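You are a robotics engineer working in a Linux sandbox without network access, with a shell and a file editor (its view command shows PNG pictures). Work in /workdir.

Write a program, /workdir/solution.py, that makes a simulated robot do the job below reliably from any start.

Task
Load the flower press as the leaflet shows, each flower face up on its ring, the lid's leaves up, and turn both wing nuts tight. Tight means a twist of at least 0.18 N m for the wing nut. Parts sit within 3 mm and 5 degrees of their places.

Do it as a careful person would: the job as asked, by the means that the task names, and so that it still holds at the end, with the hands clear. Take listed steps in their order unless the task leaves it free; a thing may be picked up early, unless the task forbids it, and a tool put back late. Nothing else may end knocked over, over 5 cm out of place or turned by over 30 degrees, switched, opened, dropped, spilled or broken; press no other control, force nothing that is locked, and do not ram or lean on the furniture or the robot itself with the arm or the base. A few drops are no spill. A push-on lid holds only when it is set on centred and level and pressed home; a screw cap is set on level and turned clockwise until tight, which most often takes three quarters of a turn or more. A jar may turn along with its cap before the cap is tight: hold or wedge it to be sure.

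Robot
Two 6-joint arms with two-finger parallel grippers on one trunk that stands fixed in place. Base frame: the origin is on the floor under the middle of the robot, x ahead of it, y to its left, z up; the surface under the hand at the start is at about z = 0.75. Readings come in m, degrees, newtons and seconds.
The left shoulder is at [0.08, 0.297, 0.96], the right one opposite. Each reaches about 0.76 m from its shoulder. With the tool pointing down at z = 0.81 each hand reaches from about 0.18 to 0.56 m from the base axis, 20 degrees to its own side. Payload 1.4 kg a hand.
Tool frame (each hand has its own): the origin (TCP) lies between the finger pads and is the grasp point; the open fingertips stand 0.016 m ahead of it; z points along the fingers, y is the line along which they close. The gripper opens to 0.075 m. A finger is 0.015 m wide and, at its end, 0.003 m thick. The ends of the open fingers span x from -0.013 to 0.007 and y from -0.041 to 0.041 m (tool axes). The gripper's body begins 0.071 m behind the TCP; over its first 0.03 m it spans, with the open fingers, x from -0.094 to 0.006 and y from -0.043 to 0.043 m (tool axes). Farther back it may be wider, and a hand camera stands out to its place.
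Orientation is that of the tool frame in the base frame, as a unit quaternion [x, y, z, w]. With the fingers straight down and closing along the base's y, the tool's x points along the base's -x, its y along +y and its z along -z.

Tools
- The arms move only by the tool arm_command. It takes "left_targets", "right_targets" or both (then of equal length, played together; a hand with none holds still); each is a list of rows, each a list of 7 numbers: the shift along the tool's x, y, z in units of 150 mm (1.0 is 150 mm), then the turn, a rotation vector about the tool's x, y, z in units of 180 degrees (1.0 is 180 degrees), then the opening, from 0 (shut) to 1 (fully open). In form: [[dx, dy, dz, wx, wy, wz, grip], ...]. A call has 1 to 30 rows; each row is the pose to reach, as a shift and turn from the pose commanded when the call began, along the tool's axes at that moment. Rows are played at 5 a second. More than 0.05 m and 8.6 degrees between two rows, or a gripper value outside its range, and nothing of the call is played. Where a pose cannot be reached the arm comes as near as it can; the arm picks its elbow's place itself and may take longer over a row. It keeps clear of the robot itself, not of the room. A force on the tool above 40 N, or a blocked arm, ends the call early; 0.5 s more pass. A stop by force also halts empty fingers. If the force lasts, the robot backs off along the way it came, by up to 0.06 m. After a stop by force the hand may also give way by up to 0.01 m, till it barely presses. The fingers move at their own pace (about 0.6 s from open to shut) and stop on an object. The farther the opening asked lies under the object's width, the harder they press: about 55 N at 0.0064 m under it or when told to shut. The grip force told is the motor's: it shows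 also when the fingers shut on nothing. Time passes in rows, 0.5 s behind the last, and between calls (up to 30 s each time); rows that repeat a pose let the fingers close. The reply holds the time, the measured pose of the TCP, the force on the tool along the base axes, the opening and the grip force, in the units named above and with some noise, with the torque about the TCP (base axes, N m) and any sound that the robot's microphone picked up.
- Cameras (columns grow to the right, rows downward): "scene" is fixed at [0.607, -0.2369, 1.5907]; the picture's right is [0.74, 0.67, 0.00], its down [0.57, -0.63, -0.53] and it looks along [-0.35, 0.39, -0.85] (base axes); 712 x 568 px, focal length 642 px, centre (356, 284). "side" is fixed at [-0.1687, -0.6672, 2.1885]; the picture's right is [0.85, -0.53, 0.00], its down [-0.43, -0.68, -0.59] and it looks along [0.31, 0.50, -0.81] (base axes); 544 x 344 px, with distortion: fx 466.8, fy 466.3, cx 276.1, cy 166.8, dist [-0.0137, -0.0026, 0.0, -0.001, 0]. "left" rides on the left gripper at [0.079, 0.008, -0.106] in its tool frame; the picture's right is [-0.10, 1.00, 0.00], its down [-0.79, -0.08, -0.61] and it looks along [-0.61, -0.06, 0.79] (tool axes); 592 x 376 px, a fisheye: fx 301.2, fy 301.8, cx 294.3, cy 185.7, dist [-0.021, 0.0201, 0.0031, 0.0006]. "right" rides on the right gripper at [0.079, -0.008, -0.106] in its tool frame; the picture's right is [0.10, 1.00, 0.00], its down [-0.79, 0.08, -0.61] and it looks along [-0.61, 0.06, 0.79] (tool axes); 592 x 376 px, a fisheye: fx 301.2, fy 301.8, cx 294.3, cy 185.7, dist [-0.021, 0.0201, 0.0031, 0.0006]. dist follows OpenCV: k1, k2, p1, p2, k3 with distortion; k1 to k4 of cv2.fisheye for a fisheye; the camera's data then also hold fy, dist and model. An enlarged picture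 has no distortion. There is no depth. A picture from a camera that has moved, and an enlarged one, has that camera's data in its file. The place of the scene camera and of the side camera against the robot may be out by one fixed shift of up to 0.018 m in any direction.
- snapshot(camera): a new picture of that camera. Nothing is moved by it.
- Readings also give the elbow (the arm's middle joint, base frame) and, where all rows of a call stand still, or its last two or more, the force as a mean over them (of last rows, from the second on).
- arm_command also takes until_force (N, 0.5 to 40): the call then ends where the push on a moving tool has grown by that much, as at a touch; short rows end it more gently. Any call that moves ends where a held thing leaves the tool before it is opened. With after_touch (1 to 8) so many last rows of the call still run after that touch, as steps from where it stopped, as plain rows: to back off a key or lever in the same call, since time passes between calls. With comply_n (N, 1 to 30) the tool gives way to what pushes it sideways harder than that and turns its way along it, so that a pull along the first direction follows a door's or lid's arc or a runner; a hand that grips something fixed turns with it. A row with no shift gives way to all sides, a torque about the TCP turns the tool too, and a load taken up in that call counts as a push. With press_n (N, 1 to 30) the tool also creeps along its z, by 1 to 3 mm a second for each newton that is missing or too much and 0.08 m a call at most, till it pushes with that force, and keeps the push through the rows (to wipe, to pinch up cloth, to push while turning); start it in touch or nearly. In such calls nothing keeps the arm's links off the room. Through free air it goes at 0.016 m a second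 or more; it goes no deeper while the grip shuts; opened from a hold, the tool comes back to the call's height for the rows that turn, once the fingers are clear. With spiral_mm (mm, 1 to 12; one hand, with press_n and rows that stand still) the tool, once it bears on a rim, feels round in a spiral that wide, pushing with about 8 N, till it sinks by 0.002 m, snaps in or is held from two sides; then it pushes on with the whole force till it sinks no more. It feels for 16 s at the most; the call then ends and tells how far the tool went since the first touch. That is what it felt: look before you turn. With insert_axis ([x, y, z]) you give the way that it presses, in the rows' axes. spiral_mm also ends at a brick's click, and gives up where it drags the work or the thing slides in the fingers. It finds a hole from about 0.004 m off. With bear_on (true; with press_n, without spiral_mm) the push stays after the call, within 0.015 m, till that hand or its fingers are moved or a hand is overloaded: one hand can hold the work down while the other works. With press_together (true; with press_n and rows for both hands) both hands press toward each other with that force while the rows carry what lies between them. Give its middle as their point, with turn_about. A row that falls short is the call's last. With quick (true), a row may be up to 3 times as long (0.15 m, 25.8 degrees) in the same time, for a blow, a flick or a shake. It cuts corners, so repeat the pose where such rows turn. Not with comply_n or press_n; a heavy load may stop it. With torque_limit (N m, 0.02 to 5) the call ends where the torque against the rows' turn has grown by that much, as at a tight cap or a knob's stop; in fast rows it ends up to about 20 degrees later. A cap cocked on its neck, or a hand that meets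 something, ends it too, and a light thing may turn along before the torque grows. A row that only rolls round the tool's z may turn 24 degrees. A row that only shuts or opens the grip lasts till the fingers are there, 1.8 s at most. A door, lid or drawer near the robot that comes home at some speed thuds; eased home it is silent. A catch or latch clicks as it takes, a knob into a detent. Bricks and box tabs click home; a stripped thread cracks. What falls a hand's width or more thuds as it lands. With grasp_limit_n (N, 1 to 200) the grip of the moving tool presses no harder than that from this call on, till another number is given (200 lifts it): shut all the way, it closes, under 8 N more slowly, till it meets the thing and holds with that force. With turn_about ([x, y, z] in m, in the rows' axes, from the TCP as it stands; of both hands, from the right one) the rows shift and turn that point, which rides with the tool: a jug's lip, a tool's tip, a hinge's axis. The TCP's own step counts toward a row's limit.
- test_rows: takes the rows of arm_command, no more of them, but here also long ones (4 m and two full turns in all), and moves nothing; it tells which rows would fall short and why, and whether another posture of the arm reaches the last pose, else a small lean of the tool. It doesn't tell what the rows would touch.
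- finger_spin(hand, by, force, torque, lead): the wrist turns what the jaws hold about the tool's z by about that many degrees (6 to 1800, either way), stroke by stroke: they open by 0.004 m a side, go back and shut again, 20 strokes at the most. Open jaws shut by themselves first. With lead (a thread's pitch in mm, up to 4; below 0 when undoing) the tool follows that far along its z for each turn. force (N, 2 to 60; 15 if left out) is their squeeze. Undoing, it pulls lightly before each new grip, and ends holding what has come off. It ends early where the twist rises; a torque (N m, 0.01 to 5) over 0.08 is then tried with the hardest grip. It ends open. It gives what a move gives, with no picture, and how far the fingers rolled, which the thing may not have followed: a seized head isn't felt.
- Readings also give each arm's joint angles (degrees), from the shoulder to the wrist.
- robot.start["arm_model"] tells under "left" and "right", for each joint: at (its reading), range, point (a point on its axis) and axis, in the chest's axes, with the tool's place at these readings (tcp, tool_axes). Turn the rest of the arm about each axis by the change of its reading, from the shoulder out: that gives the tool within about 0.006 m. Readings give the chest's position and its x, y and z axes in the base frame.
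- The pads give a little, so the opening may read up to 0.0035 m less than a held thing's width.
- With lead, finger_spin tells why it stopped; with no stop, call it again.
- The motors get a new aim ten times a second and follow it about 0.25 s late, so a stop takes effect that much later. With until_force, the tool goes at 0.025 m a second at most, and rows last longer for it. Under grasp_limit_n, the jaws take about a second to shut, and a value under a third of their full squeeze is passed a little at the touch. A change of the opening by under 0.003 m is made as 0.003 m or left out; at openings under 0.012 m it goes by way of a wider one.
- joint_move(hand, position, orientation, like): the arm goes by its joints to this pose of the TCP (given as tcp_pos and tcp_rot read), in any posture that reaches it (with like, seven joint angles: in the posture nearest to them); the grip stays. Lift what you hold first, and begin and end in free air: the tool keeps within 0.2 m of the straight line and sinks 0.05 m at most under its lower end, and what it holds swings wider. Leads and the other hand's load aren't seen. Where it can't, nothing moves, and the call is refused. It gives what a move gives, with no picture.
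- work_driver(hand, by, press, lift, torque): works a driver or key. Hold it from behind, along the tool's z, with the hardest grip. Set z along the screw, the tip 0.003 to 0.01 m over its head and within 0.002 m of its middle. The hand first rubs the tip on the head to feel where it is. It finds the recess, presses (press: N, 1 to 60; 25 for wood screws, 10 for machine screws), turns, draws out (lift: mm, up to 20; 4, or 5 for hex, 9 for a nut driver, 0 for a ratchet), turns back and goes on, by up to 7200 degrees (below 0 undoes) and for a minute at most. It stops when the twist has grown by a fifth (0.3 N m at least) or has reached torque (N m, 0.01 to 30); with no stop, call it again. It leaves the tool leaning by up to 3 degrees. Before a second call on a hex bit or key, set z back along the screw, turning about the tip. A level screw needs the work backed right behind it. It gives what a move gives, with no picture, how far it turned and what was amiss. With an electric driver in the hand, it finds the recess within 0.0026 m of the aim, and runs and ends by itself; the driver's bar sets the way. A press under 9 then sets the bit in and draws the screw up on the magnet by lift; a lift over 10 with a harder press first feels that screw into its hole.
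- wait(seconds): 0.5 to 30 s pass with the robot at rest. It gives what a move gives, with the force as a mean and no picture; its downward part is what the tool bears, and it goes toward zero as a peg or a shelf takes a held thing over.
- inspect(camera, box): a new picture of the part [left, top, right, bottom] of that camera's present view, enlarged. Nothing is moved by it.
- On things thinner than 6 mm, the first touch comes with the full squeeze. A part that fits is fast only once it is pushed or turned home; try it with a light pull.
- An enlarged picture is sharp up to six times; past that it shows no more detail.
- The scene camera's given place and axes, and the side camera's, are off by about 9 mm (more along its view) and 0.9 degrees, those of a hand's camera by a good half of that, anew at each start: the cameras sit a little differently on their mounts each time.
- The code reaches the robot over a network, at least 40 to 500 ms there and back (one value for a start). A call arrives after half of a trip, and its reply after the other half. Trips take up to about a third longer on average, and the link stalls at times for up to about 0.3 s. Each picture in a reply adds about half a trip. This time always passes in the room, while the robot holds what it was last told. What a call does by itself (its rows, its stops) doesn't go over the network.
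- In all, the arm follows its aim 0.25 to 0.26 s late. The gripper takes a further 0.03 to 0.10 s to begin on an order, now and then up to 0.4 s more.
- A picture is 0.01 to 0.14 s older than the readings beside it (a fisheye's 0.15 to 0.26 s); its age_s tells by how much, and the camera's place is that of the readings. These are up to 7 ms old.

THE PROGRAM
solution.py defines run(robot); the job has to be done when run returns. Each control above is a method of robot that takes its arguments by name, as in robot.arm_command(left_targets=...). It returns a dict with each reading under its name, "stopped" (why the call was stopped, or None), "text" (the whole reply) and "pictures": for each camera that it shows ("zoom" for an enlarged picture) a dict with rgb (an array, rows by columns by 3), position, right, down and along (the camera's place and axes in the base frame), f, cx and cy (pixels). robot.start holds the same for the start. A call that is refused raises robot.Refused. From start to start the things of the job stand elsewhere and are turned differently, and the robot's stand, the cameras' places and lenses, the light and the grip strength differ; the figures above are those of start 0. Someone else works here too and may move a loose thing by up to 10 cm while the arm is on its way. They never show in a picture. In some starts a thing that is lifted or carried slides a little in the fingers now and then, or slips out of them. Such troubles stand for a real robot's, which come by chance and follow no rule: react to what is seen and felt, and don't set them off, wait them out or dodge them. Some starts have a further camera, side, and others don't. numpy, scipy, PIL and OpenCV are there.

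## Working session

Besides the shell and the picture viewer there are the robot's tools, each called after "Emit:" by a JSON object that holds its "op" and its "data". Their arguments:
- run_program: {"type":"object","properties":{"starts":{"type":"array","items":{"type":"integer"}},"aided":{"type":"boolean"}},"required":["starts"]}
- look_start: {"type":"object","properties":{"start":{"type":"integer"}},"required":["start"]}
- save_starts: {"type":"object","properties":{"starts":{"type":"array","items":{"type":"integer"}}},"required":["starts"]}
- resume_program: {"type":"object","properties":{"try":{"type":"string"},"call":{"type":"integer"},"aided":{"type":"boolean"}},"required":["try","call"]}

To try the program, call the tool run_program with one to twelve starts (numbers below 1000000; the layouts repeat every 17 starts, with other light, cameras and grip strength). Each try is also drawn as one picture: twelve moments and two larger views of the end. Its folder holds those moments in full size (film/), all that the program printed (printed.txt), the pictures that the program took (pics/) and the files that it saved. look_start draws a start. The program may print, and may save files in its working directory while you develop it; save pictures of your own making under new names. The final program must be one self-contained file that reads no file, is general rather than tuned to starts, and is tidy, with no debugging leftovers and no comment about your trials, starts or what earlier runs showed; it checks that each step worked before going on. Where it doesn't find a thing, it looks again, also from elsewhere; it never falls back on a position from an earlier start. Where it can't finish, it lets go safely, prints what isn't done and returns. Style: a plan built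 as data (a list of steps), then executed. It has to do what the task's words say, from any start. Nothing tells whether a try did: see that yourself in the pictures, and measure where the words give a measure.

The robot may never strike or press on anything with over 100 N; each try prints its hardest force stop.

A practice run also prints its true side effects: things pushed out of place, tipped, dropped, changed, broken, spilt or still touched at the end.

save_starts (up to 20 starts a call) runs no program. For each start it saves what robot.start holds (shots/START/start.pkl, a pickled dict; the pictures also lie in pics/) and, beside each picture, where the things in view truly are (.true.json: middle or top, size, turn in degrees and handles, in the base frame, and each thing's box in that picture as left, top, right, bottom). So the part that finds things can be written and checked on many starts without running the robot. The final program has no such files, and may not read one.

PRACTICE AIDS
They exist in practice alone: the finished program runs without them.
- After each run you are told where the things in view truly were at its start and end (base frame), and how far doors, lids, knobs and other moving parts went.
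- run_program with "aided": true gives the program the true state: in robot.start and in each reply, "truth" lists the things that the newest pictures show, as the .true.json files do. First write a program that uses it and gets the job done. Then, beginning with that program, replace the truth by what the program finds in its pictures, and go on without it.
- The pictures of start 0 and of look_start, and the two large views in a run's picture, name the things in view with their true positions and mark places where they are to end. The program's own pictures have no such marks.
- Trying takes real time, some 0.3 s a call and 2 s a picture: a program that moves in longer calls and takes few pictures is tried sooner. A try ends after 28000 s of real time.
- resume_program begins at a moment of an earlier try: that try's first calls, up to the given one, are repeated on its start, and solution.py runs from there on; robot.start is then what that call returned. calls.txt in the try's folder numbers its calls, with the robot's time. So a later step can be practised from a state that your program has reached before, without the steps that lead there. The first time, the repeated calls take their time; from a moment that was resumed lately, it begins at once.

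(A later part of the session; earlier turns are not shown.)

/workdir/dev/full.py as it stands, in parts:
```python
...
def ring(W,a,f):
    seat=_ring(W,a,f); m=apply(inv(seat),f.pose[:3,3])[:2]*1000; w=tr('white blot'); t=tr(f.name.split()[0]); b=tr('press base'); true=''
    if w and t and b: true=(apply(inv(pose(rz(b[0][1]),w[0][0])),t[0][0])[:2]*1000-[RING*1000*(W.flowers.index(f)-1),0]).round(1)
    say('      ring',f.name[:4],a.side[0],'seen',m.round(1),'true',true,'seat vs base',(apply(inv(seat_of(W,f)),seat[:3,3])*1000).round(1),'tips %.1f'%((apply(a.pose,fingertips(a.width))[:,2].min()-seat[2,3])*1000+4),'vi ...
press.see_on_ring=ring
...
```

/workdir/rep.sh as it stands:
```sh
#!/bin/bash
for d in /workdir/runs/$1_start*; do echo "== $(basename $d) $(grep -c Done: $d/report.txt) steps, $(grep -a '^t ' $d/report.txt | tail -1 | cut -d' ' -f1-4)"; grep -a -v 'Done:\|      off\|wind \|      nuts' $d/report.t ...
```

Emit:
{"op": "run_program", "data": {"starts": [68,69,70,71,72,73,74,79], "aided": true}}

```text
start 68: the program ran to its end; ended at 301 s after 174 calls; force stops 0; side effects: none; picture: runs/035_start68/film.png
truly, at the start (base frame, m): press base middle [0.292, 0.161, 0.784], turned 164.0 degrees; white blotting pad middle [0.286, 0.373, 0.777], turned -91.0 degrees; green blotting pad middle [0.381, 0.372, 0.777], turned -91.0 degrees; press lid middle [0.476, 0.37, 0.781], turned -91.0 degrees; pink cosmos middle [0.463, -0.135, 0.781], turned -91.0 degrees; yellow daisy middle [0.313, -0.132, 0.781], turned -91.0 degrees; purple aster middle [0.388, -0.134, 0.781], turned -91.0 degrees; wing nut middle [0.466, 0.047, 0.764], turned 68.0 degrees; wing nut middle [0.496, 0.192, 0.764], turned -67.0 degrees; slatted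 rest middle [0.381, 0.372, 0.767], turned -91.0 degrees; drying stand middle [0.388, -0.134, 0.769], turned -91.0 degrees; blue project board middle [0.372, 0.137, 0.754], turned -91.0 degrees; statice sprig middle [0.491, 0.599, 0.793], turned 180.0 degrees; seed head middle [0.507, 0.596, 0.794], turned 180.0 degrees; small cotton boll middle [0.487, 0.609, 0.788], turned 180.0 degrees; flower press leaflet middle [0.665, 0.1, 0.883], turned -90.0 degrees
truly, at the end (base frame, m): press base middle [0.295, 0.025, 0.784], turned 102.0 degrees; white blotting pad middle [0.296, 0.024, 0.777], turned -78.0 degrees; green blotting pad middle [0.381, 0.372, 0.777], turned -91.0 degrees; press lid middle [0.476, 0.37, 0.781], turned -91.0 degrees; pink cosmos middle [0.304, -0.019, 0.782], turned -69.0 degrees; yellow daisy middle [0.295, 0.025, 0.782], turned -74.0 degrees; purple aster middle [0.287, 0.066, 0.782], turned -78.0 degrees; wing nut middle [0.466, 0.047, 0.764], turned 68.0 degrees; wing nut middle [0.496, 0.192, 0.764], turned -67.0 degrees; blue project board middle [0.372, 0.137, 0.754], turned -91.0 degrees; drying stand middle [0.388, -0.134, 0.769], turned -91.0 degrees; slatted rest middle [0.381, 0.372, 0.767], turned -91.0 degrees; flower press leaflet middle [0.665, 0.1, 0.883], turned -90.0 degrees; statice sprig middle [0.491, 0.599, 0.793], turned 180.0 degrees; small cotton boll middle [0.487, 0.609, 0.788], turned 180.0 degrees; seed head middle [0.507, 0.596, 0.794], turned 180.0 degrees
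steps 8 cpu 41

start 69: the program crashed; ended at 209 s after 109 calls; force stops 0; side effects: none; picture: runs/035_start69/film.png
truly, at the start (base frame, m): press base middle [0.45, -0.007, 0.784], turned -128.0 degrees; white blotting pad middle [0.391, 0.196, 0.777], turned -90.0 degrees; green blotting pad middle [0.486, 0.196, 0.777], turned -90.0 degrees; press lid middle [0.581, 0.195, 0.781], turned -90.0 degrees; pink cosmos middle [0.572, -0.31, 0.781], turned -90.0 degrees; yellow daisy middle [0.422, -0.309, 0.781], turned -90.0 degrees; purple aster middle [0.497, -0.309, 0.781], turned -90.0 degrees; wing nut middle [0.601, 0.022, 0.764], turned -103.0 degrees; wing nut middle [0.48, -0.185, 0.764], turned 135.0 degrees; drying stand middle [0.497, -0.309, 0.769], turned -90.0 degrees; blue project board middle [0.479, -0.039, 0.754], turned -90.0 degrees; statice sprig middle [0.591, 0.449, 0.793], turned 180.0 degrees; small cotton boll middle [0.587, 0.459, 0.788], turned 180.0 degrees; bunny tail middle [0.604, 0.473, 0.799], turned 180.0 degrees; seed head middle [0.606, 0.446, 0.794], turned 180.0 degrees; cotton boll middle [0.598, 0.487, 0.791], turned 180.0 degrees
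truly, at the end (base frame, m): press base middle [0.359, -0.031, 0.784], turned -89.0 degrees; white blotting pad middle [0.359, -0.031, 0.777], turned -89.0 degrees; green blotting pad middle [0.486, 0.196, 0.777], turned -90.0 degrees; press lid middle [0.581, 0.195, 0.781], turned -90.0 degrees; pink cosmos middle [0.358, -0.075, 0.782], turned -85.0 degrees; yellow daisy middle [0.422, -0.309, 0.781], turned -90.0 degrees; purple aster middle [0.497, -0.31, 0.781], turned -90.0 degrees; wing nut middle [0.601, 0.022, 0.764], turned -103.0 degrees; wing nut middle [0.48, -0.185, 0.764], turned 135.0 degrees; drying stand middle [0.497, -0.31, 0.769], turned -90.0 degrees; blue project board middle [0.479, -0.039, 0.754], turned -90.0 degrees; flower press leaflet middle [0.765, -0.05, 0.883], turned -90.0 degrees; slatted rest middle [0.486, 0.196, 0.767], turned -90.0 degrees; statice sprig middle [0.591, 0.449, 0.793], turned 180.0 degrees; small cotton boll middle [0.587, 0.459, 0.788], turned 180.0 degrees; bunny tail middle [0.604, 0.473, 0.799], turned 180.0 degrees
Traceback (most recent call last):
  File "/workdir/dev/p41.py", line 2, in run
    def run(robot): go(robot,8)
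                    ~~^^^^^^^^^
  File "/workdir/dev/full.py", line 36, in go
    if not carry_out(W,*plan[i]): say('GAVE UP',plan[i][0]); break
           ~~~~~~~~~^^^^^^^^^^^^
  File "/workdir/dev/press.py", line 2084, in carry_out
    step(room, *arguments)
    ~~~~^^^^^^^^^^^^^^^^^^
  File "/workdir/dev/press.py", line 1639, in lay_flower
    flip = pose(rz(0 if flower.pose[:3, 0] @ base.pose[:3, 0] > 0 else 180))
                                             ^^^^^^^^^
  File "/workdir/dev/press.py", line 800, in pose
    return nudged(self.origin, self.belief.x[self.slot])
  File "/workdir/dev/press.py", line 104, in nudged
    return pose(rot(v[..., 3:]) @ T[..., :3, :3], T[..., :3, 3] + v[..., :3])
                                  ~^^^^^^^^^^^^^
TypeError: 'NoneType' object is not subscriptable

start 70: the program ran to its end; ended at 332 s after 161 calls; force stops 0; side effects: none; picture: runs/035_start70/film.png
truly, at the start (base frame, m): press base middle [0.508, 0.015, 0.784], turned -180.0 degrees; white blotting pad middle [0.318, 0.328, 0.777], turned -89.0 degrees; green blotting pad middle [0.413, 0.33, 0.777], turned -89.0 degrees; press lid middle [0.508, 0.332, 0.781], turned -89.0 degrees; pink cosmos middle [0.513, -0.173, 0.781], turned -89.0 degrees; yellow daisy middle [0.363, -0.176, 0.781], turned -89.0 degrees; purple aster middle [0.438, -0.174, 0.781], turned -89.0 degrees; wing nut middle [0.595, 0.199, 0.755], turned 88.0 degrees; wing nut middle [0.432, 0.104, 0.764], turned 165.0 degrees; blue project board middle [0.412, 0.095, 0.754], turned -89.0 degrees; drying stand middle [0.438, -0.174, 0.769], turned -89.0 degrees; slatted rest middle [0.413, 0.33, 0.767], turned -89.0 degrees; flower press leaflet middle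 [0.715, 0.05, 0.883], turned -90.0 degrees
truly, at the end (base frame, m): press base middle [0.296, -0.162, 0.784], turned 109.0 degrees; white blotting pad middle [0.296, -0.161, 0.777], turned -71.0 degrees; green blotting pad middle [0.413, 0.33, 0.777], turned -89.0 degrees; press lid middle [0.508, 0.332, 0.781], turned -89.0 degrees; pink cosmos middle [0.311, -0.203, 0.782], turned -114.0 degrees; yellow daisy middle [0.386, -0.261, 0.781], turned -62.0 degrees; purple aster middle [0.452, -0.227, 0.781], turned -62.0 degrees; wing nut middle [0.595, 0.199, 0.755], turned 88.0 degrees; wing nut middle [0.432, 0.104, 0.764], turned 165.0 degrees; drying stand middle [0.452, -0.228, 0.769], turned -61.0 degrees; slatted rest middle [0.413, 0.33, 0.767], turned -89.0 degrees; blue project board middle [0.412, 0.095, 0.754], turned -89.0 degrees; statice sprig middle [0.541, 0.549, 0.793], turned 180.0 degrees; small cotton boll middle [0.537, 0.559, 0.788], turned 180.0 degrees; seed head middle [0.556, 0.546, 0.794], turned 180.0 degrees; bunny tail middle [0.554, 0.573, 0.799], turned -180.0 degrees
steps 5 cpu 52

start 71: the program ran to its end; ended at 270 s after 157 calls; force stops 0; side effects: none; picture: runs/035_start71/film.png
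truly, at the start (base frame, m): press base middle [0.291, -0.123, 0.784], turned 175.0 degrees; white blotting pad middle [0.245, 0.182, 0.777], turned -85.0 degrees; green blotting pad middle [0.339, 0.19, 0.777], turned -85.0 degrees; press lid middle [0.434, 0.198, 0.781], turned -85.0 degrees; pink cosmos middle [0.471, -0.306, 0.781], turned -85.0 degrees; yellow daisy middle [0.321, -0.318, 0.781], turned -85.0 degrees; purple aster middle [0.396, -0.312, 0.781], turned -85.0 degrees; wing nut middle [0.451, -0.017, 0.764], turned 165.0 degrees; wing nut middle [0.449, -0.244, 0.764], turned -9.0 degrees; blue project board middle [0.354, -0.045, 0.754], turned -85.0 degrees; drying stand middle [0.396, -0.312, 0.769], turned -85.0 degrees; slatted rest middle [0.339, 0.19, 0.767], turned -85.0 degrees; flower press leaflet middle [0.665, -0.05, 0.883], turned -90.0 degrees
truly, at the end (base frame, m): press base middle [0.345, -0.035, 0.784], turned -90.0 degrees; white blotting pad middle [0.345, -0.036, 0.777], turned -90.0 degrees; green blotting pad middle [0.339, 0.19, 0.777], turned -85.0 degrees; press lid middle [0.434, 0.198, 0.781], turned -85.0 degrees; pink cosmos middle [0.344, 0.008, 0.782], turned -98.0 degrees; yellow daisy middle [0.344, -0.036, 0.782], turned -91.0 degrees; purple aster middle [0.344, -0.079, 0.782], turned -91.0 degrees; wing nut middle [0.451, -0.017, 0.764], turned 165.0 degrees; wing nut middle [0.449, -0.244, 0.764], turned -9.0 degrees; blue project board middle [0.354, -0.045, 0.754], turned -85.0 degrees; flower press leaflet middle [0.665, -0.05, 0.883], turned -90.0 degrees; slatted rest middle [0.339, 0.19, 0.767], turned -85.0 degrees; drying stand middle [0.396, -0.312, 0.769], turned -85.0 degrees; statice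 sprig middle [0.491, 0.449, 0.793], turned 180.0 degrees; small cotton boll middle [0.487, 0.459, 0.788], turned 180.0 degrees; seed head middle [0.506, 0.446, 0.794], turned 180.0 degrees
steps 8 cpu 38

start 72: the program ran to its end; ended at 555 s after 263 calls; force stops 0; side effects: none; picture: runs/035_start72/film.png
truly, at the start (base frame, m): press base middle [0.401, -0.023, 0.784], turned 37.0 degrees; white blotting pad middle [0.373, 0.29, 0.777], turned -89.0 degrees; green blotting pad middle [0.468, 0.292, 0.777], turned -89.0 degrees; press lid middle [0.562, 0.293, 0.781], turned -89.0 degrees; pink cosmos middle [0.566, -0.212, 0.781], turned -89.0 degrees; yellow daisy middle [0.416, -0.214, 0.781], turned -89.0 degrees; purple aster middle [0.491, -0.213, 0.781], turned -89.0 degrees; wing nut middle [0.333, -0.172, 0.764], turned -73.0 degrees; wing nut middle [0.542, -0.128, 0.764], turned -152.0 degrees; drying stand middle [0.491, -0.213, 0.769], turned -89.0 degrees; blue project board middle [0.466, 0.057, 0.754], turned -89.0 degrees; slatted rest middle [0.467, 0.292, 0.767], turned -89.0 degrees
truly, at the end (base frame, m): press base middle [0.344, 0.006, 0.784], turned -84.0 degrees; white blotting pad middle [0.344, 0.006, 0.777], turned -83.0 degrees; green blotting pad middle [0.467, 0.292, 0.777], turned -89.0 degrees; press lid middle [0.562, 0.293, 0.781], turned -89.0 degrees; pink cosmos middle [0.339, 0.05, 0.782], turned -90.0 degrees; yellow daisy middle [0.344, 0.005, 0.782], turned -86.0 degrees; purple aster middle [0.348, -0.038, 0.782], turned -83.0 degrees; wing nut middle [0.333, -0.172, 0.764], turned -73.0 degrees; wing nut middle [0.542, -0.127, 0.764], turned -152.0 degrees; blue project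 board middle [0.466, 0.057, 0.754], turned -89.0 degrees; drying stand middle [0.491, -0.213, 0.769], turned -89.0 degrees; slatted rest middle [0.467, 0.292, 0.767], turned -89.0 degrees; flower press leaflet middle [0.757, -0.06, 0.883], turned -90.0 degrees; statice sprig middle [0.591, 0.499, 0.793], turned 180.0 degrees; small cotton boll middle [0.587, 0.509, 0.788], turned 180.0 degrees; seed head middle [0.606, 0.496, 0.794], turned 180.0 degrees
steps 8 cpu 62

start 73: the program ran to its end; ended at 372 s after 203 calls; force stops 0; side effects: none; picture: runs/035_start73/film.png
truly, at the start (base frame, m): press base middle [0.547, 0.033, 0.784], turned -22.0 degrees; white blotting pad middle [0.359, 0.367, 0.777], turned -88.0 degrees; green blotting pad middle [0.454, 0.369, 0.777], turned -88.0 degrees; press lid middle [0.549, 0.372, 0.781], turned -88.0 degrees; pink cosmos middle [0.559, -0.133, 0.781], turned -88.0 degrees; yellow daisy middle [0.409, -0.137, 0.781], turned -88.0 degrees; purple aster middle [0.484, -0.135, 0.781], turned -88.0 degrees; wing nut middle [0.479, 0.231, 0.764], turned 78.0 degrees; wing nut middle [0.332, 0.161, 0.764], turned 60.0 degrees; blue project board middle [0.456, 0.134, 0.754], turned -88.0 degrees; slatted rest middle [0.454, 0.369, 0.767], turned -88.0 degrees; drying stand middle [0.484, -0.135, 0.769], turned -88.0 degrees
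truly, at the end (base frame, m): press base middle [0.34, 0.006, 0.784], turned -86.0 degrees; white blotting pad middle [0.34, 0.005, 0.777], turned -86.0 degrees; green blotting pad middle [0.454, 0.369, 0.777], turned -88.0 degrees; press lid middle [0.549, 0.372, 0.781], turned -88.0 degrees; pink cosmos middle [0.336, 0.048, 0.782], turned -89.0 degrees; yellow daisy middle [0.34, 0.006, 0.782], turned -87.0 degrees; purple aster middle [0.343, -0.038, 0.782], turned -86.0 degrees; wing nut middle [0.479, 0.231, 0.764], turned 78.0 degrees; wing nut middle [0.332, 0.161, 0.764], turned 60.0 degrees; blue project board middle [0.456, 0.134, 0.754], turned -88.0 degrees; drying stand middle [0.484, -0.135, 0.769], turned -88.0 degrees; slatted rest middle [0.454, 0.369, 0.767], turned -88.0 degrees; flower press leaflet middle [0.765, 0.05, 0.883], turned -90.0 degrees; statice sprig middle [0.591, 0.549, 0.793], turned 180.0 degrees; small cotton boll middle [0.587, 0.559, 0.788], turned 180.0 degrees; seed head middle [0.606, 0.546, 0.794], turned 180.0 degrees
steps 8 cpu 54

start 74: the program ran to its end; ended at 273 s after 152 calls; force stops 0; side effects: none; picture: runs/035_start74/film.png
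truly, at the start (base frame, m): press base middle [0.417, -0.038, 0.784], turned 87.0 degrees; white blotting pad middle [0.277, 0.18, 0.777], turned -90.0 degrees; green blotting pad middle [0.372, 0.18, 0.777], turned -90.0 degrees; press lid middle [0.467, 0.181, 0.781], turned -90.0 degrees; pink cosmos middle [0.465, -0.324, 0.781], turned -90.0 degrees; yellow daisy middle [0.315, -0.325, 0.781], turned -90.0 degrees; purple aster middle [0.39, -0.324, 0.781], turned -90.0 degrees; wing nut middle [0.268, -0.124, 0.764], turned -51.0 degrees; wing nut middle [0.515, -0.121, 0.764], turned 127.0 degrees; drying stand middle [0.39, -0.324, 0.769], turned -90.0 degrees; blue project board middle [0.369, -0.055, 0.754], turned -90.0 degrees; slatted rest middle [0.372, 0.18, 0.767], turned -90.0 degrees; flower press leaflet middle [0.659, -0.108, 0.883], turned -90.0 degrees
truly, at the end (base frame, m): press base middle [0.398, -0.037, 0.784], turned 90.0 degrees; white blotting pad middle [0.399, -0.036, 0.777], turned -90.0 degrees; green blotting pad middle [0.372, 0.18, 0.777], turned -90.0 degrees; press lid middle [0.467, 0.181, 0.781], turned -90.0 degrees; pink cosmos middle [0.399, -0.08, 0.782], turned -89.0 degrees; yellow daisy middle [0.398, -0.037, 0.782], turned -87.0 degrees; purple aster middle [0.398, 0.007, 0.782], turned -92.0 degrees; wing nut middle [0.268, -0.124, 0.764], turned -51.0 degrees; wing nut middle [0.515, -0.121, 0.764], turned 127.0 degrees; blue project board middle [0.369, -0.055, 0.754], turned -90.0 degrees; flower press leaflet middle [0.659, -0.108, 0.883], turned -90.0 degrees; slatted rest middle [0.372, 0.18, 0.767], turned -90.0 degrees; drying stand middle [0.39, -0.324, 0.769], turned -90.0 degrees; statice sprig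 middle [0.491, 0.399, 0.793], turned 180.0 degrees; small cotton boll middle [0.487, 0.409, 0.788], turned 180.0 degrees; bunny tail middle [0.504, 0.423, 0.799], turned 180.0 degrees
steps 8 cpu 54

start 79: the program ran to its end; ended at 489 s after 216 calls; force stops 0; side effects: none; picture: runs/035_start79/film.png
truly, at the start (base frame, m): press base middle [0.365, 0.085, 0.784], turned -8.0 degrees; white blotting pad middle [0.323, 0.249, 0.777], turned -88.0 degrees; green blotting pad middle [0.418, 0.252, 0.777], turned -88.0 degrees; press lid middle [0.513, 0.255, 0.781], turned -88.0 degrees; pink cosmos middle [0.523, -0.25, 0.781], turned -88.0 degrees; yellow daisy middle [0.373, -0.255, 0.781], turned -88.0 degrees; purple aster middle [0.448, -0.253, 0.781], turned -88.0 degrees; wing nut middle [0.597, 0.043, 0.759], turned 94.0 degrees; wing nut middle [0.524, -0.182, 0.764], turned 152.0 degrees; blue project board middle [0.42, 0.017, 0.754], turned -88.0 degrees; slatted rest middle [0.418, 0.252, 0.767], turned -88.0 degrees; drying stand middle [0.448, -0.253, 0.769], turned -88.0 degrees; flower press leaflet middle [0.715, 0.0, 0.883], turned -90.0 degrees
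truly, at the end (base frame, m): press base middle [0.344, 0.003, 0.784], turned -87.0 degrees; white blotting pad middle [0.344, 0.003, 0.777], turned -87.0 degrees; green blotting pad middle [0.418, 0.252, 0.777], turned -88.0 degrees; press lid middle [0.513, 0.255, 0.781], turned -88.0 degrees; pink cosmos middle [0.341, 0.046, 0.782], turned -89.0 degrees; yellow daisy middle [0.344, 0.003, 0.782], turned -90.0 degrees; purple aster middle [0.345, -0.04, 0.782], turned -91.0 degrees; wing nut middle [0.598, 0.043, 0.759], turned 94.0 degrees; wing nut middle [0.524, -0.182, 0.764], turned 152.0 degrees; blue project board middle [0.42, 0.017, 0.754], turned -88.0 degrees; slatted rest middle [0.418, 0.252, 0.767], turned -88.0 degrees; drying stand middle [0.448, -0.253, 0.769], turned -88.0 degrees; flower press leaflet middle [0.715, 0.0, 0.883], turned -90.0 degrees; statice sprig middle [0.541, 0.499, 0.793], turned 180.0 degrees; small cotton boll middle [0.537, 0.509, 0.788], turned 180.0 degrees; seed head middle [0.556, 0.496, 0.794], turned 180.0 degrees
steps 8 cpu 60
```

```bash
cd /workdir; ./rep.sh 035 150 | sed 's/      ring//; s/seat vs base//' | grep -v "^  \|Traceback"
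```

```text
== 035_start68 8 steps, t 300 c 174
 pink r seen [2.  0.2] true [1.5 0.4]  [-0.7 -0.4  0.1] tips 4.0 view [0.45 0.34]
 pink r seen [-0.4  4.2] true [-1.   3.7]  [-0.4 -4.3  0. ] tips 0.7 view [0.45 0.35]
t 173 c 89 Trouble (lay the pink flower on its ring): the pink flower is not seen on its ring. [6 min]
 pink l seen [0.3 0.7] true [0.4 1.1]  [-0.2  0.4 -0.2] tips 1.7 view [ 0.09 -0.51]
 pink l seen [-0.4 -0.2] true [-0.8  0.3]  [ 0.3 -0.9  0.3] tips 0.7 view [ 0.09 -0.51]
 yell l seen [ 4.4 -0.5] true [4.1 0.1]  [-3.4 -1.1 -0.9] tips 0.4 view [ 0.11 -0.5 ]
 yell l seen [ 0.7 -0.4] true [1.2 0.8]  [-5.1 -1.7 -0.2] tips 0.5 view [ 0.09 -0.5 ]
 purp r seen [1.  1.5] true [0.2 1.8]  [-1.  -1.  -0.5] tips 0.7 view [0.46 0.34]
 purp r seen [0.8 0.4] true [0.  0.8]  [-2.  -1.6 -0.2] tips 0.5 view [0.46 0.34]
 purp r seen [-1.2 -1.3] true [-1.6 -1.9]  [-1.  -0.9 -0.2] tips 1.2 view [0.45 0.33]
 purp r seen [-0.6  0.4] true [-1.1  0.1]  [-1.5 -1.2 -0.5] tips 1.8 view [0.45 0.34]
 pink r seen [0.1 0.8] true [0.4 1.1]  [-0.7 -1.   0.1] tips 69.3 view [0.24 0.21]
 yell r seen [0.8 0.2] true [1.2 0.8]  [-0.8 -1.   0.1] tips 69.4 view [0.01 0.22]
 purp r seen [-1.6  0.2] true [-1.1  0.1]  [-0.7 -1.  -0. ] tips 69.4 view [-0.22  0.22]
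== 035_start69 5 steps, t 202 c 105
t 132 c 59 Trouble (lay the pink flower on its ring): the pink flower is not where it was. [4 min]
 pink r seen [-5.2  0.7] true [93.1 -1.9]  [-1.2 -1.9 -1.7] tips 0.9 view [-0.49 -0.16]
 pink r seen [-0.8  0.5] true [89.1 -1.8]  [-0.1 -1.5 -2.1] tips 1.6 view [-0.47 -0.15]
 pink r seen [0.3 1.2] true [88.1 -1.8]  [ 0.1 -0.6 -2.3] tips 2.6 view [-0.46 -0.15]
 pink r seen [0.  2.2] true [88.1 -2.8]  [-1.1 -2.9 -2.8] tips 2.2 view [-0.46 -0.14]
 pink r seen [-0.2  0.4] true [88.1 -1.8]  [-1.3 -2.1 -2.6] tips 1.7 view [-0.46 -0.15]
t 202 c 105 Trouble (lay the yellow flower on its ring): the yellow flower is not where it was. [6 min]
TypeError: 'NoneType' object is not subscriptable

== 035_start70 5 steps, t 331 c 161
t 117 c 49 Trouble (put on the white pad, rings up): the base is not where it was. [4 min]
t 176 c 80 Trouble (lay the pink flower on its ring): the pink flower is not where it was. [5 min]
t 189 c 86 Trouble (lay the pink flower on its ring): the pink flower is not where it was. [6 min]
t 202 c 92 Trouble (lay the pink flower on its ring): the pink flower is not where it was. [6 min]
t 223 c 102 Trouble (lay the pink flower on its ring): the fingers have missed the pink flower. [7 min]
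 pink r seen [-5.2 -1.7] true [-6.2 -1.7]  [ 1.5  0.2 -0.6] tips 1.2 view [0.52 0.17]
 pink r seen [0.  1.1] true [-0.2  0.4]  [ 1.4 -0.1 -0.7] tips 1.1 view [0.55 0.18]
 pink r seen [0.1 0.3] true [-0.5 -0.5]  [ 1.8 -0.2 -0.7] tips 0.9 view [0.55 0.18]
t 270 c 131 Trouble (lay the yellow flower on its ring): the yellow flower is not where it was. [8 min]
t 282 c 137 Trouble (lay the yellow flower on its ring): the yellow flower is not where it was. [8 min]
t 294 c 143 Trouble (lay the yellow flower on its ring): the yellow flower is not where it was. [9 min]
t 307 c 149 Trouble (lay the yellow flower on its ring): the yellow flower is not where it was. [9 min]
t 319 c 155 Trouble (lay the yellow flower on its ring): the yellow flower is not where it was. [9 min]
t 331 c 161 Trouble (lay the yellow flower on its ring): the yellow flower is not where it was. [9 min]
GAVE UP lay the yellow flower on its ring
== 035_start71 8 steps, t 268 c 157
 pink r seen [ 0.5 -1.7] true [ 0.1 -0.8]  [-0.1 -0.1 -0.3] tips 0.7 view [ 0.28 -0.49]
 pink r seen [-2.  -0.9] true [-1.9  0.2]  [ 0.9  0.6 -0.1] tips 1.6 view [ 0.27 -0.48]
 pink r seen [-0.8 -0.4] true [-0.9  0.2]  [ 1.9  1.3 -0.1] tips 1.7 view [ 0.28 -0.48]
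 pink r seen [ 0.5 -0.8] true [0.1 0.2]  [ 1.7  0.7 -0. ] tips 4.0 view [ 0.29 -0.46]
 yell r seen [-1.   0.1] true [-1. -0.]  [ 0.9 -0.1 -0.3] tips 1.1 view [-0.48 -0.29]
 yell r seen [-0.  -0.8] true [ 0. -1.]  [ 1.7  0.9 -0.6] tips 0.8 view [-0.49 -0.28]
 purp r seen [-1.1 -2.7] true [-0.  -3.2]  [ 1.3  2.1 -0.6] tips 0.8 view [-0.48 -0.3 ]
 purp r seen [-1.5 -0. ] true [-1.1 -0.2]  [ 2.2  1.5 -0. ] tips 0.8 view [-0.48 -0.28]
 purp r seen [ 1.9 -2. ] true [ 1.9 -1.2]  [ 0.3  2.2 -0.5] tips 1.2 view [-0.46 -0.29]
 purp r seen [-0.  -1.2] true [ 0.9 -0.2]  [ 0.6  2.9 -0.3] tips 1.2 view [-0.47 -0.29]
 purp r seen [-1.  -0.8] true [-1.1 -1. ]  [ 1.3  3.6 -0.2] tips 1.2 view [-0.48 -0.28]
 purp r seen [-0.8 -0.7] true [-1.1 -1. ]  [ 1.5  4.  -0.4] tips 1.2 view [-0.47 -0.27]
 pink r seen [ 0.6 -0.4] true [ 0.1 -1. ]  [ 0.6 -0.3  0.2] tips 54.1 view [0.23 0.01]
 yell r seen [ 0.4 -0.4] true [ 0. -1.]  [0.6 0.4 0.4] tips 53.8 view [0.   0.01]
 purp r seen [-0.4 -0.3] true [-1.1 -1. ]  [0.6 1.1 0.5] tips 53.8 view [-0.23  0.01]
== 035_start72 8 steps, t 551 c 263
 pink r seen [3.2 4. ] true [3.1 4. ]  [-2.6 -1.3 -0.7] tips 0.5 view [0.45 0.32]
 pink r seen [-0.9  4. ] true [-1.8  3.8]  [-2.6 -4.7 -0.3] tips 0.4 view [0.43 0.31]
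 pink r seen [-1.1  3.1] true [-1.8  2.6]  [-2.  -8.  -0.5] tips 0.4 view [0.43 0.31]
t 260 c 108 Trouble (lay the pink flower on its ring): the pink flower is not seen on its ring. [7 min]
 pink l seen [ 0.9 -1.2] true [ 0.9 -1. ]  [ 0.   0.7 -0.5] tips 2.9 view [-0.34  0.46]
 pink l seen [ 0.8 -1.1] true [ 1.9 -2.8]  [-0.8  1.7 -0.6] tips 0.5 view [-0.34  0.47]
 pink l seen [ 0.7 -0.4] true [ 1.9 -1.8]  [-1.5  2.  -0.2] tips 0.5 view [-0.35  0.48]
 yell r seen [-0.8 -1.2] true [-0.1 -1. ]  [ 0.8  1.1 -1.2] tips 3.6 view [-0.44 -0.31]
 yell r seen [0.7 0.7] true [1.1 1.9]  [ 0.1  0.5 -0.9] tips 1.7 view [-0.44 -0.3 ]
 yell r seen [ 0.1 -0. ] true [1.1 0.9]  [ 0.3  0.2 -1.1] tips 1.4 view [-0.45 -0.31]
 purp r seen [-0.7 -0.7] true [-1.   0.7]  [ 0.4  0.6 -1.3] tips 3.2 view [-0.44 -0.31]
 purp r seen [-0.4 -2.3] true [ 0.9 -2.1]  [ 1.2  2.4 -1.2] tips 0.5 view [-0.45 -0.32]
 purp r seen [ 0.  -1.2] true [ 0.9 -1.9]  [ 2.   3.5 -1.3] tips 0.5 view [-0.45 -0.31]
 purp r seen [ 0.6 -2.8] true [ 0.9 -2.7]  [ 0.4  6.3 -1.3] tips 0.5 view [-0.44 -0.31]
t 445 c 208 Trouble (lay the purple flower on its ring): the purple flower is not seen on its ring. [12 min]
 purp l seen [ 0.6 -0.3] true [ 0.1 -0.6]  [-0.7  1.5  0. ] tips 3.1 view [-0.2   0.54]
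 pink r seen [ 1.4 -1.2] true [ 0.7 -1.5]  [ 0.1  0.6 -0.9] tips 61.0 view [ 0.2  -0.21]
 yell r seen [ 1. -0.] true [ 1.  -0.1]  [ 0.1  0.6 -1.1] tips 61.1 view [-0.03 -0.21]
 purp r seen [ 0.4 -1.2] true [ 0.1 -0.6]  [ 0.1  0.7 -1. ] tips 61.0 view [-0.25 -0.2 ]
t 490 c 231 Trouble (check all three flowers): a flower has strayed from its ring. [13 min]
 pink l seen [-0.3  1.2] true [-0.2 -0.4]  [ 0.3  0.1 -0.5] tips 3.1 view [-0.28  0.5 ]
 pink l seen [-0.7  0.8] true [-0.2 -0.4]  [ 0.8 -0.8 -0.3] tips 0.4 view [-0.29  0.5 ]
 pink l seen [0.  0.4] true [-0.2 -0.4]  [ 0.2 -0.4 -0.1] tips 0.6 view [-0.29  0.49]
 pink r seen [ 0.6 -0.4] true [-0.2 -0.4]  [ 0.1  0.  -0.9] tips 59.9 view [ 0.2 -0.2]
 yell r seen [1.1 0.1] true [ 1.  -0.1]  [ 0.1  0.1 -0.9] tips 59.9 view [-0.03 -0.21]
 purp r seen [ 0.7 -1.2] true [ 0.1 -0.6]  [ 0.1  0.1 -0.9] tips 60.0 view [-0.26 -0.2 ]
== 035_start73 8 steps, t 370 c 203
 pink r seen [1.1 2. ] true [1.1 1.2]  [-0.3 -1.4 -0.3] tips 1.4 view [0.34 0.25]
 pink r seen [-1.3  4. ] true [-1.9  3. ]  [ 0.8 -4.8 -0.3] tips 1.1 view [0.33 0.25]
 pink r seen [-1.2  3.5] true [-0.8  3.6]  [ 2.1 -7.3 -0.2] tips 1.0 view [0.34 0.24]
t 199 c 97 Trouble (lay the pink flower on its ring): the pink flower is not seen on its ring. [6 min]
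 pink l seen [0.4 0.1] true [ 0.1 -0.5]  [-0.8 -0.7 -0.2] tips 0.6 view [-0.31  0.44]
 yell r seen [ 0.8 -0.3] true [0. 1.]  [-0.7 -0.1 -0.5] tips 0.8 view [ 0.31 -0.49]
 yell r seen [-0.8 -1. ] true [-1.  0.]  [-0.7  0.  -0.3] tips 0.9 view [ 0.31 -0.49]
 yell r seen [-0.8 -1. ] true [-1. -1.]  [ 0.7  0.8 -0.3] tips 1.0 view [ 0.3  -0.49]
 yell r seen [ 0.4 -0.7] true [0. 0.]  [1.3 1.9 0. ] tips 0.9 view [ 0.31 -0.49]
 purp r seen [-2.7 -3.6] true [-2.2 -3.2]  [ 1.6  3.3 -1.6] tips 0.9 view [-0.47 -0.33]
 purp r seen [-3.6 -2. ] true [-2.1 -1.2]  [ 4.   5.4 -1.3] tips 1.0 view [-0.48 -0.31]
t 332 c 180 Trouble (lay the purple flower on its ring): the purple flower is not seen on its ring. [10 min]
 purp l seen [-0.6  0.2] true [-1. -0.]  [ 0.6 -1.  -0.1] tips 2.9 view [-0.19  0.48]
 pink r seen [ 1.2 -0.7] true [ 0.9 -1. ]  [-0.5  0.1  0.7] tips 45.3 view [0.4 0. ]
 yell r seen [ 0.1 -0. ] true [-1.   0.1]  [-0.5  0.   0.6] tips 45.4 view [0.19 0.  ]
 purp r seen [-0.4 -0.4] true [-1. -0.]  [-0.5 -0.   0.1] tips 45.8 view [-0.05  0.  ]
== 035_start74 8 steps, t 271 c 152
 pink r seen [1.1 0.5] true [0.1 0. ]  [-0.   0.5 -0.2] tips -0.1 view [0.55 0.17]
 pink r seen [1.1 0.1] true [0.1 0. ]  [-1.3 -0.1 -0.2] tips 3.1 view [0.54 0.17]
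 pink r seen [ 0.7 -0.4] true [0.1 0. ]  [-1.5 -0.1 -0.1] tips -0.1 view [0.55 0.16]
 yell r seen [0.4 0.7] true [-1.  1.]  [ 0.1  0.8 -0.2] tips -0.0 view [0.55 0.18]
 yell r seen [0.  1.2] true [-1.  1.]  [-0.7  0.3 -0.2] tips 1.1 view [0.54 0.18]
 yell r seen [0.  0.8] true [-1.  1.]  [-0.3 -1.4 -0. ] tips -0.1 view [0.54 0.19]
 purp r seen [2.1 1.6] true [0.9 1. ]  [ 0.  -1.3 -0.2] tips 0.8 view [0.49 0.32]
 purp r seen [0.7 0.8] true [-0.1  1. ]  [-0.4 -1.3  0.1] tips 2.8 view [0.48 0.31]
 purp r seen [0.  0.8] true [-1.1  1. ]  [-1.  -2.2 -0.4] tips 2.2 view [0.47 0.31]
 pink r seen [-0.1  0.1] true [0.1 0. ]  [-0.6 -1.6  0.4] tips 63.3 view [0.06 0.23]
 yell r seen [-0.9  0.8] true [-1.  1.]  [-0.6 -1.8  0.3] tips 63.4 view [-0.18  0.22]
 purp r seen [-1.2  0.7] true [-1.1  1. ]  [-0.6 -2.  -0. ] tips 63.7 view [-0.39  0.21]
== 035_start79 8 steps, t 485 c 216
 pink r seen [ 1.2 -1.5] true [ 1.1 -2. ]  [0.9 1.3 0.5] tips 0.3 view [ 0.5  -0.15]
 pink r seen [ 1.  -0.4] true [ 1.1 -1. ]  [0.4 1.  0.7] tips 0.3 view [ 0.5  -0.14]
 pink r seen [-0.1 -0.4] true [ 0.1 -1. ]  [0.6 1.3 0.8] tips 1.6 view [ 0.49 -0.14]
 yell r seen [-0.8 -1.2] true [ 0. -1.]  [ 0.7  0.6 -0. ] tips 0.1 view [-0.46 -0.27]
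 yell r seen [0.1 1.2] true [0. 1.]  [ 0.4 -0.1  0.2] tips 0.2 view [-0.45 -0.25]
 yell r seen [0.  0.2] true [0. 0.]  [-0.  -0.7  0.2] tips 4.0 view [-0.45 -0.24]
 purp r seen [-1.6 -1.2] true [-0.1 -1. ]  [ 1.2  1.1 -0.3] tips 0.4 view [-0.46 -0.27]
 purp r seen [-0.5 -2.4] true [-0.1 -2. ]  [ 1.   2.6 -0.1] tips 0.5 view [-0.44 -0.26]
 purp r seen [ 1.2 -3.5] true [ 1.9 -2.8]  [ 1.   4.5 -0. ] tips 0.4 view [-0.45 -0.25]
t 355 c 151 Trouble (lay the purple flower on its ring): the purple flower is not seen on its ring. [11 min]
 purp l seen [0.4 1.6] true [-0.   1.5]  [-0.3 -1.5  0.1] tips 3.7 view [-0.17  0.49]
 purp l seen [-1.1  0.8] true [-1.1  0.5]  [ 0.2 -1.1 -0.2] tips 2.2 view [-0.19  0.49]
 purp l seen [0.  1.2] true [-0.   1.5]  [ 0.3 -1.8 -0.3] tips 0.8 view [-0.18  0.49]
 purp l seen [-0.7 -0.4] true [-1.1 -0.5]  [ 1.3 -0.9 -0.1] tips 0.8 view [-0.19  0.48]
 pink r seen [-0.4 -1.7] true [-1.  -2.4]  [0.2 0.4 0.1] tips 69.3 view [ 0.21 -0.21]
 yell r seen [ 0.2 -0.4] true [0. 0.]  [0.3 0.4 0.5] tips 68.9 view [-0.02 -0.22]
 purp r seen [-0.7 -1.1] true [-1.1 -0.5]  [0.3 0.4 0.6] tips 68.8 view [-0.25 -0.21]
t 441 c 195 Trouble (check all three flowers): a flower has strayed from its ring. [13 min]
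 pink l seen [0.5 0.4] true [ 1.  -0.7]  [-0.3 -1.8 -0.8] tips 1.8 view [-0.29  0.43]
 pink r seen [ 1.1 -0.4] true [ 1.  -0.7]  [-0.6 -0.6 -0.1] tips 70.8 view [ 0.22 -0.21]
 yell r seen [ 0.4 -0.1] true [0. 0.]  [-0.5 -0.6  0.3] tips 70.5 view [-0.01 -0.22]
 purp r seen [-0.5 -0.8] true [-1.1 -1.3]  [-0.5 -0.6  0.4] tips 70.4 view [-0.24 -0.21]
```

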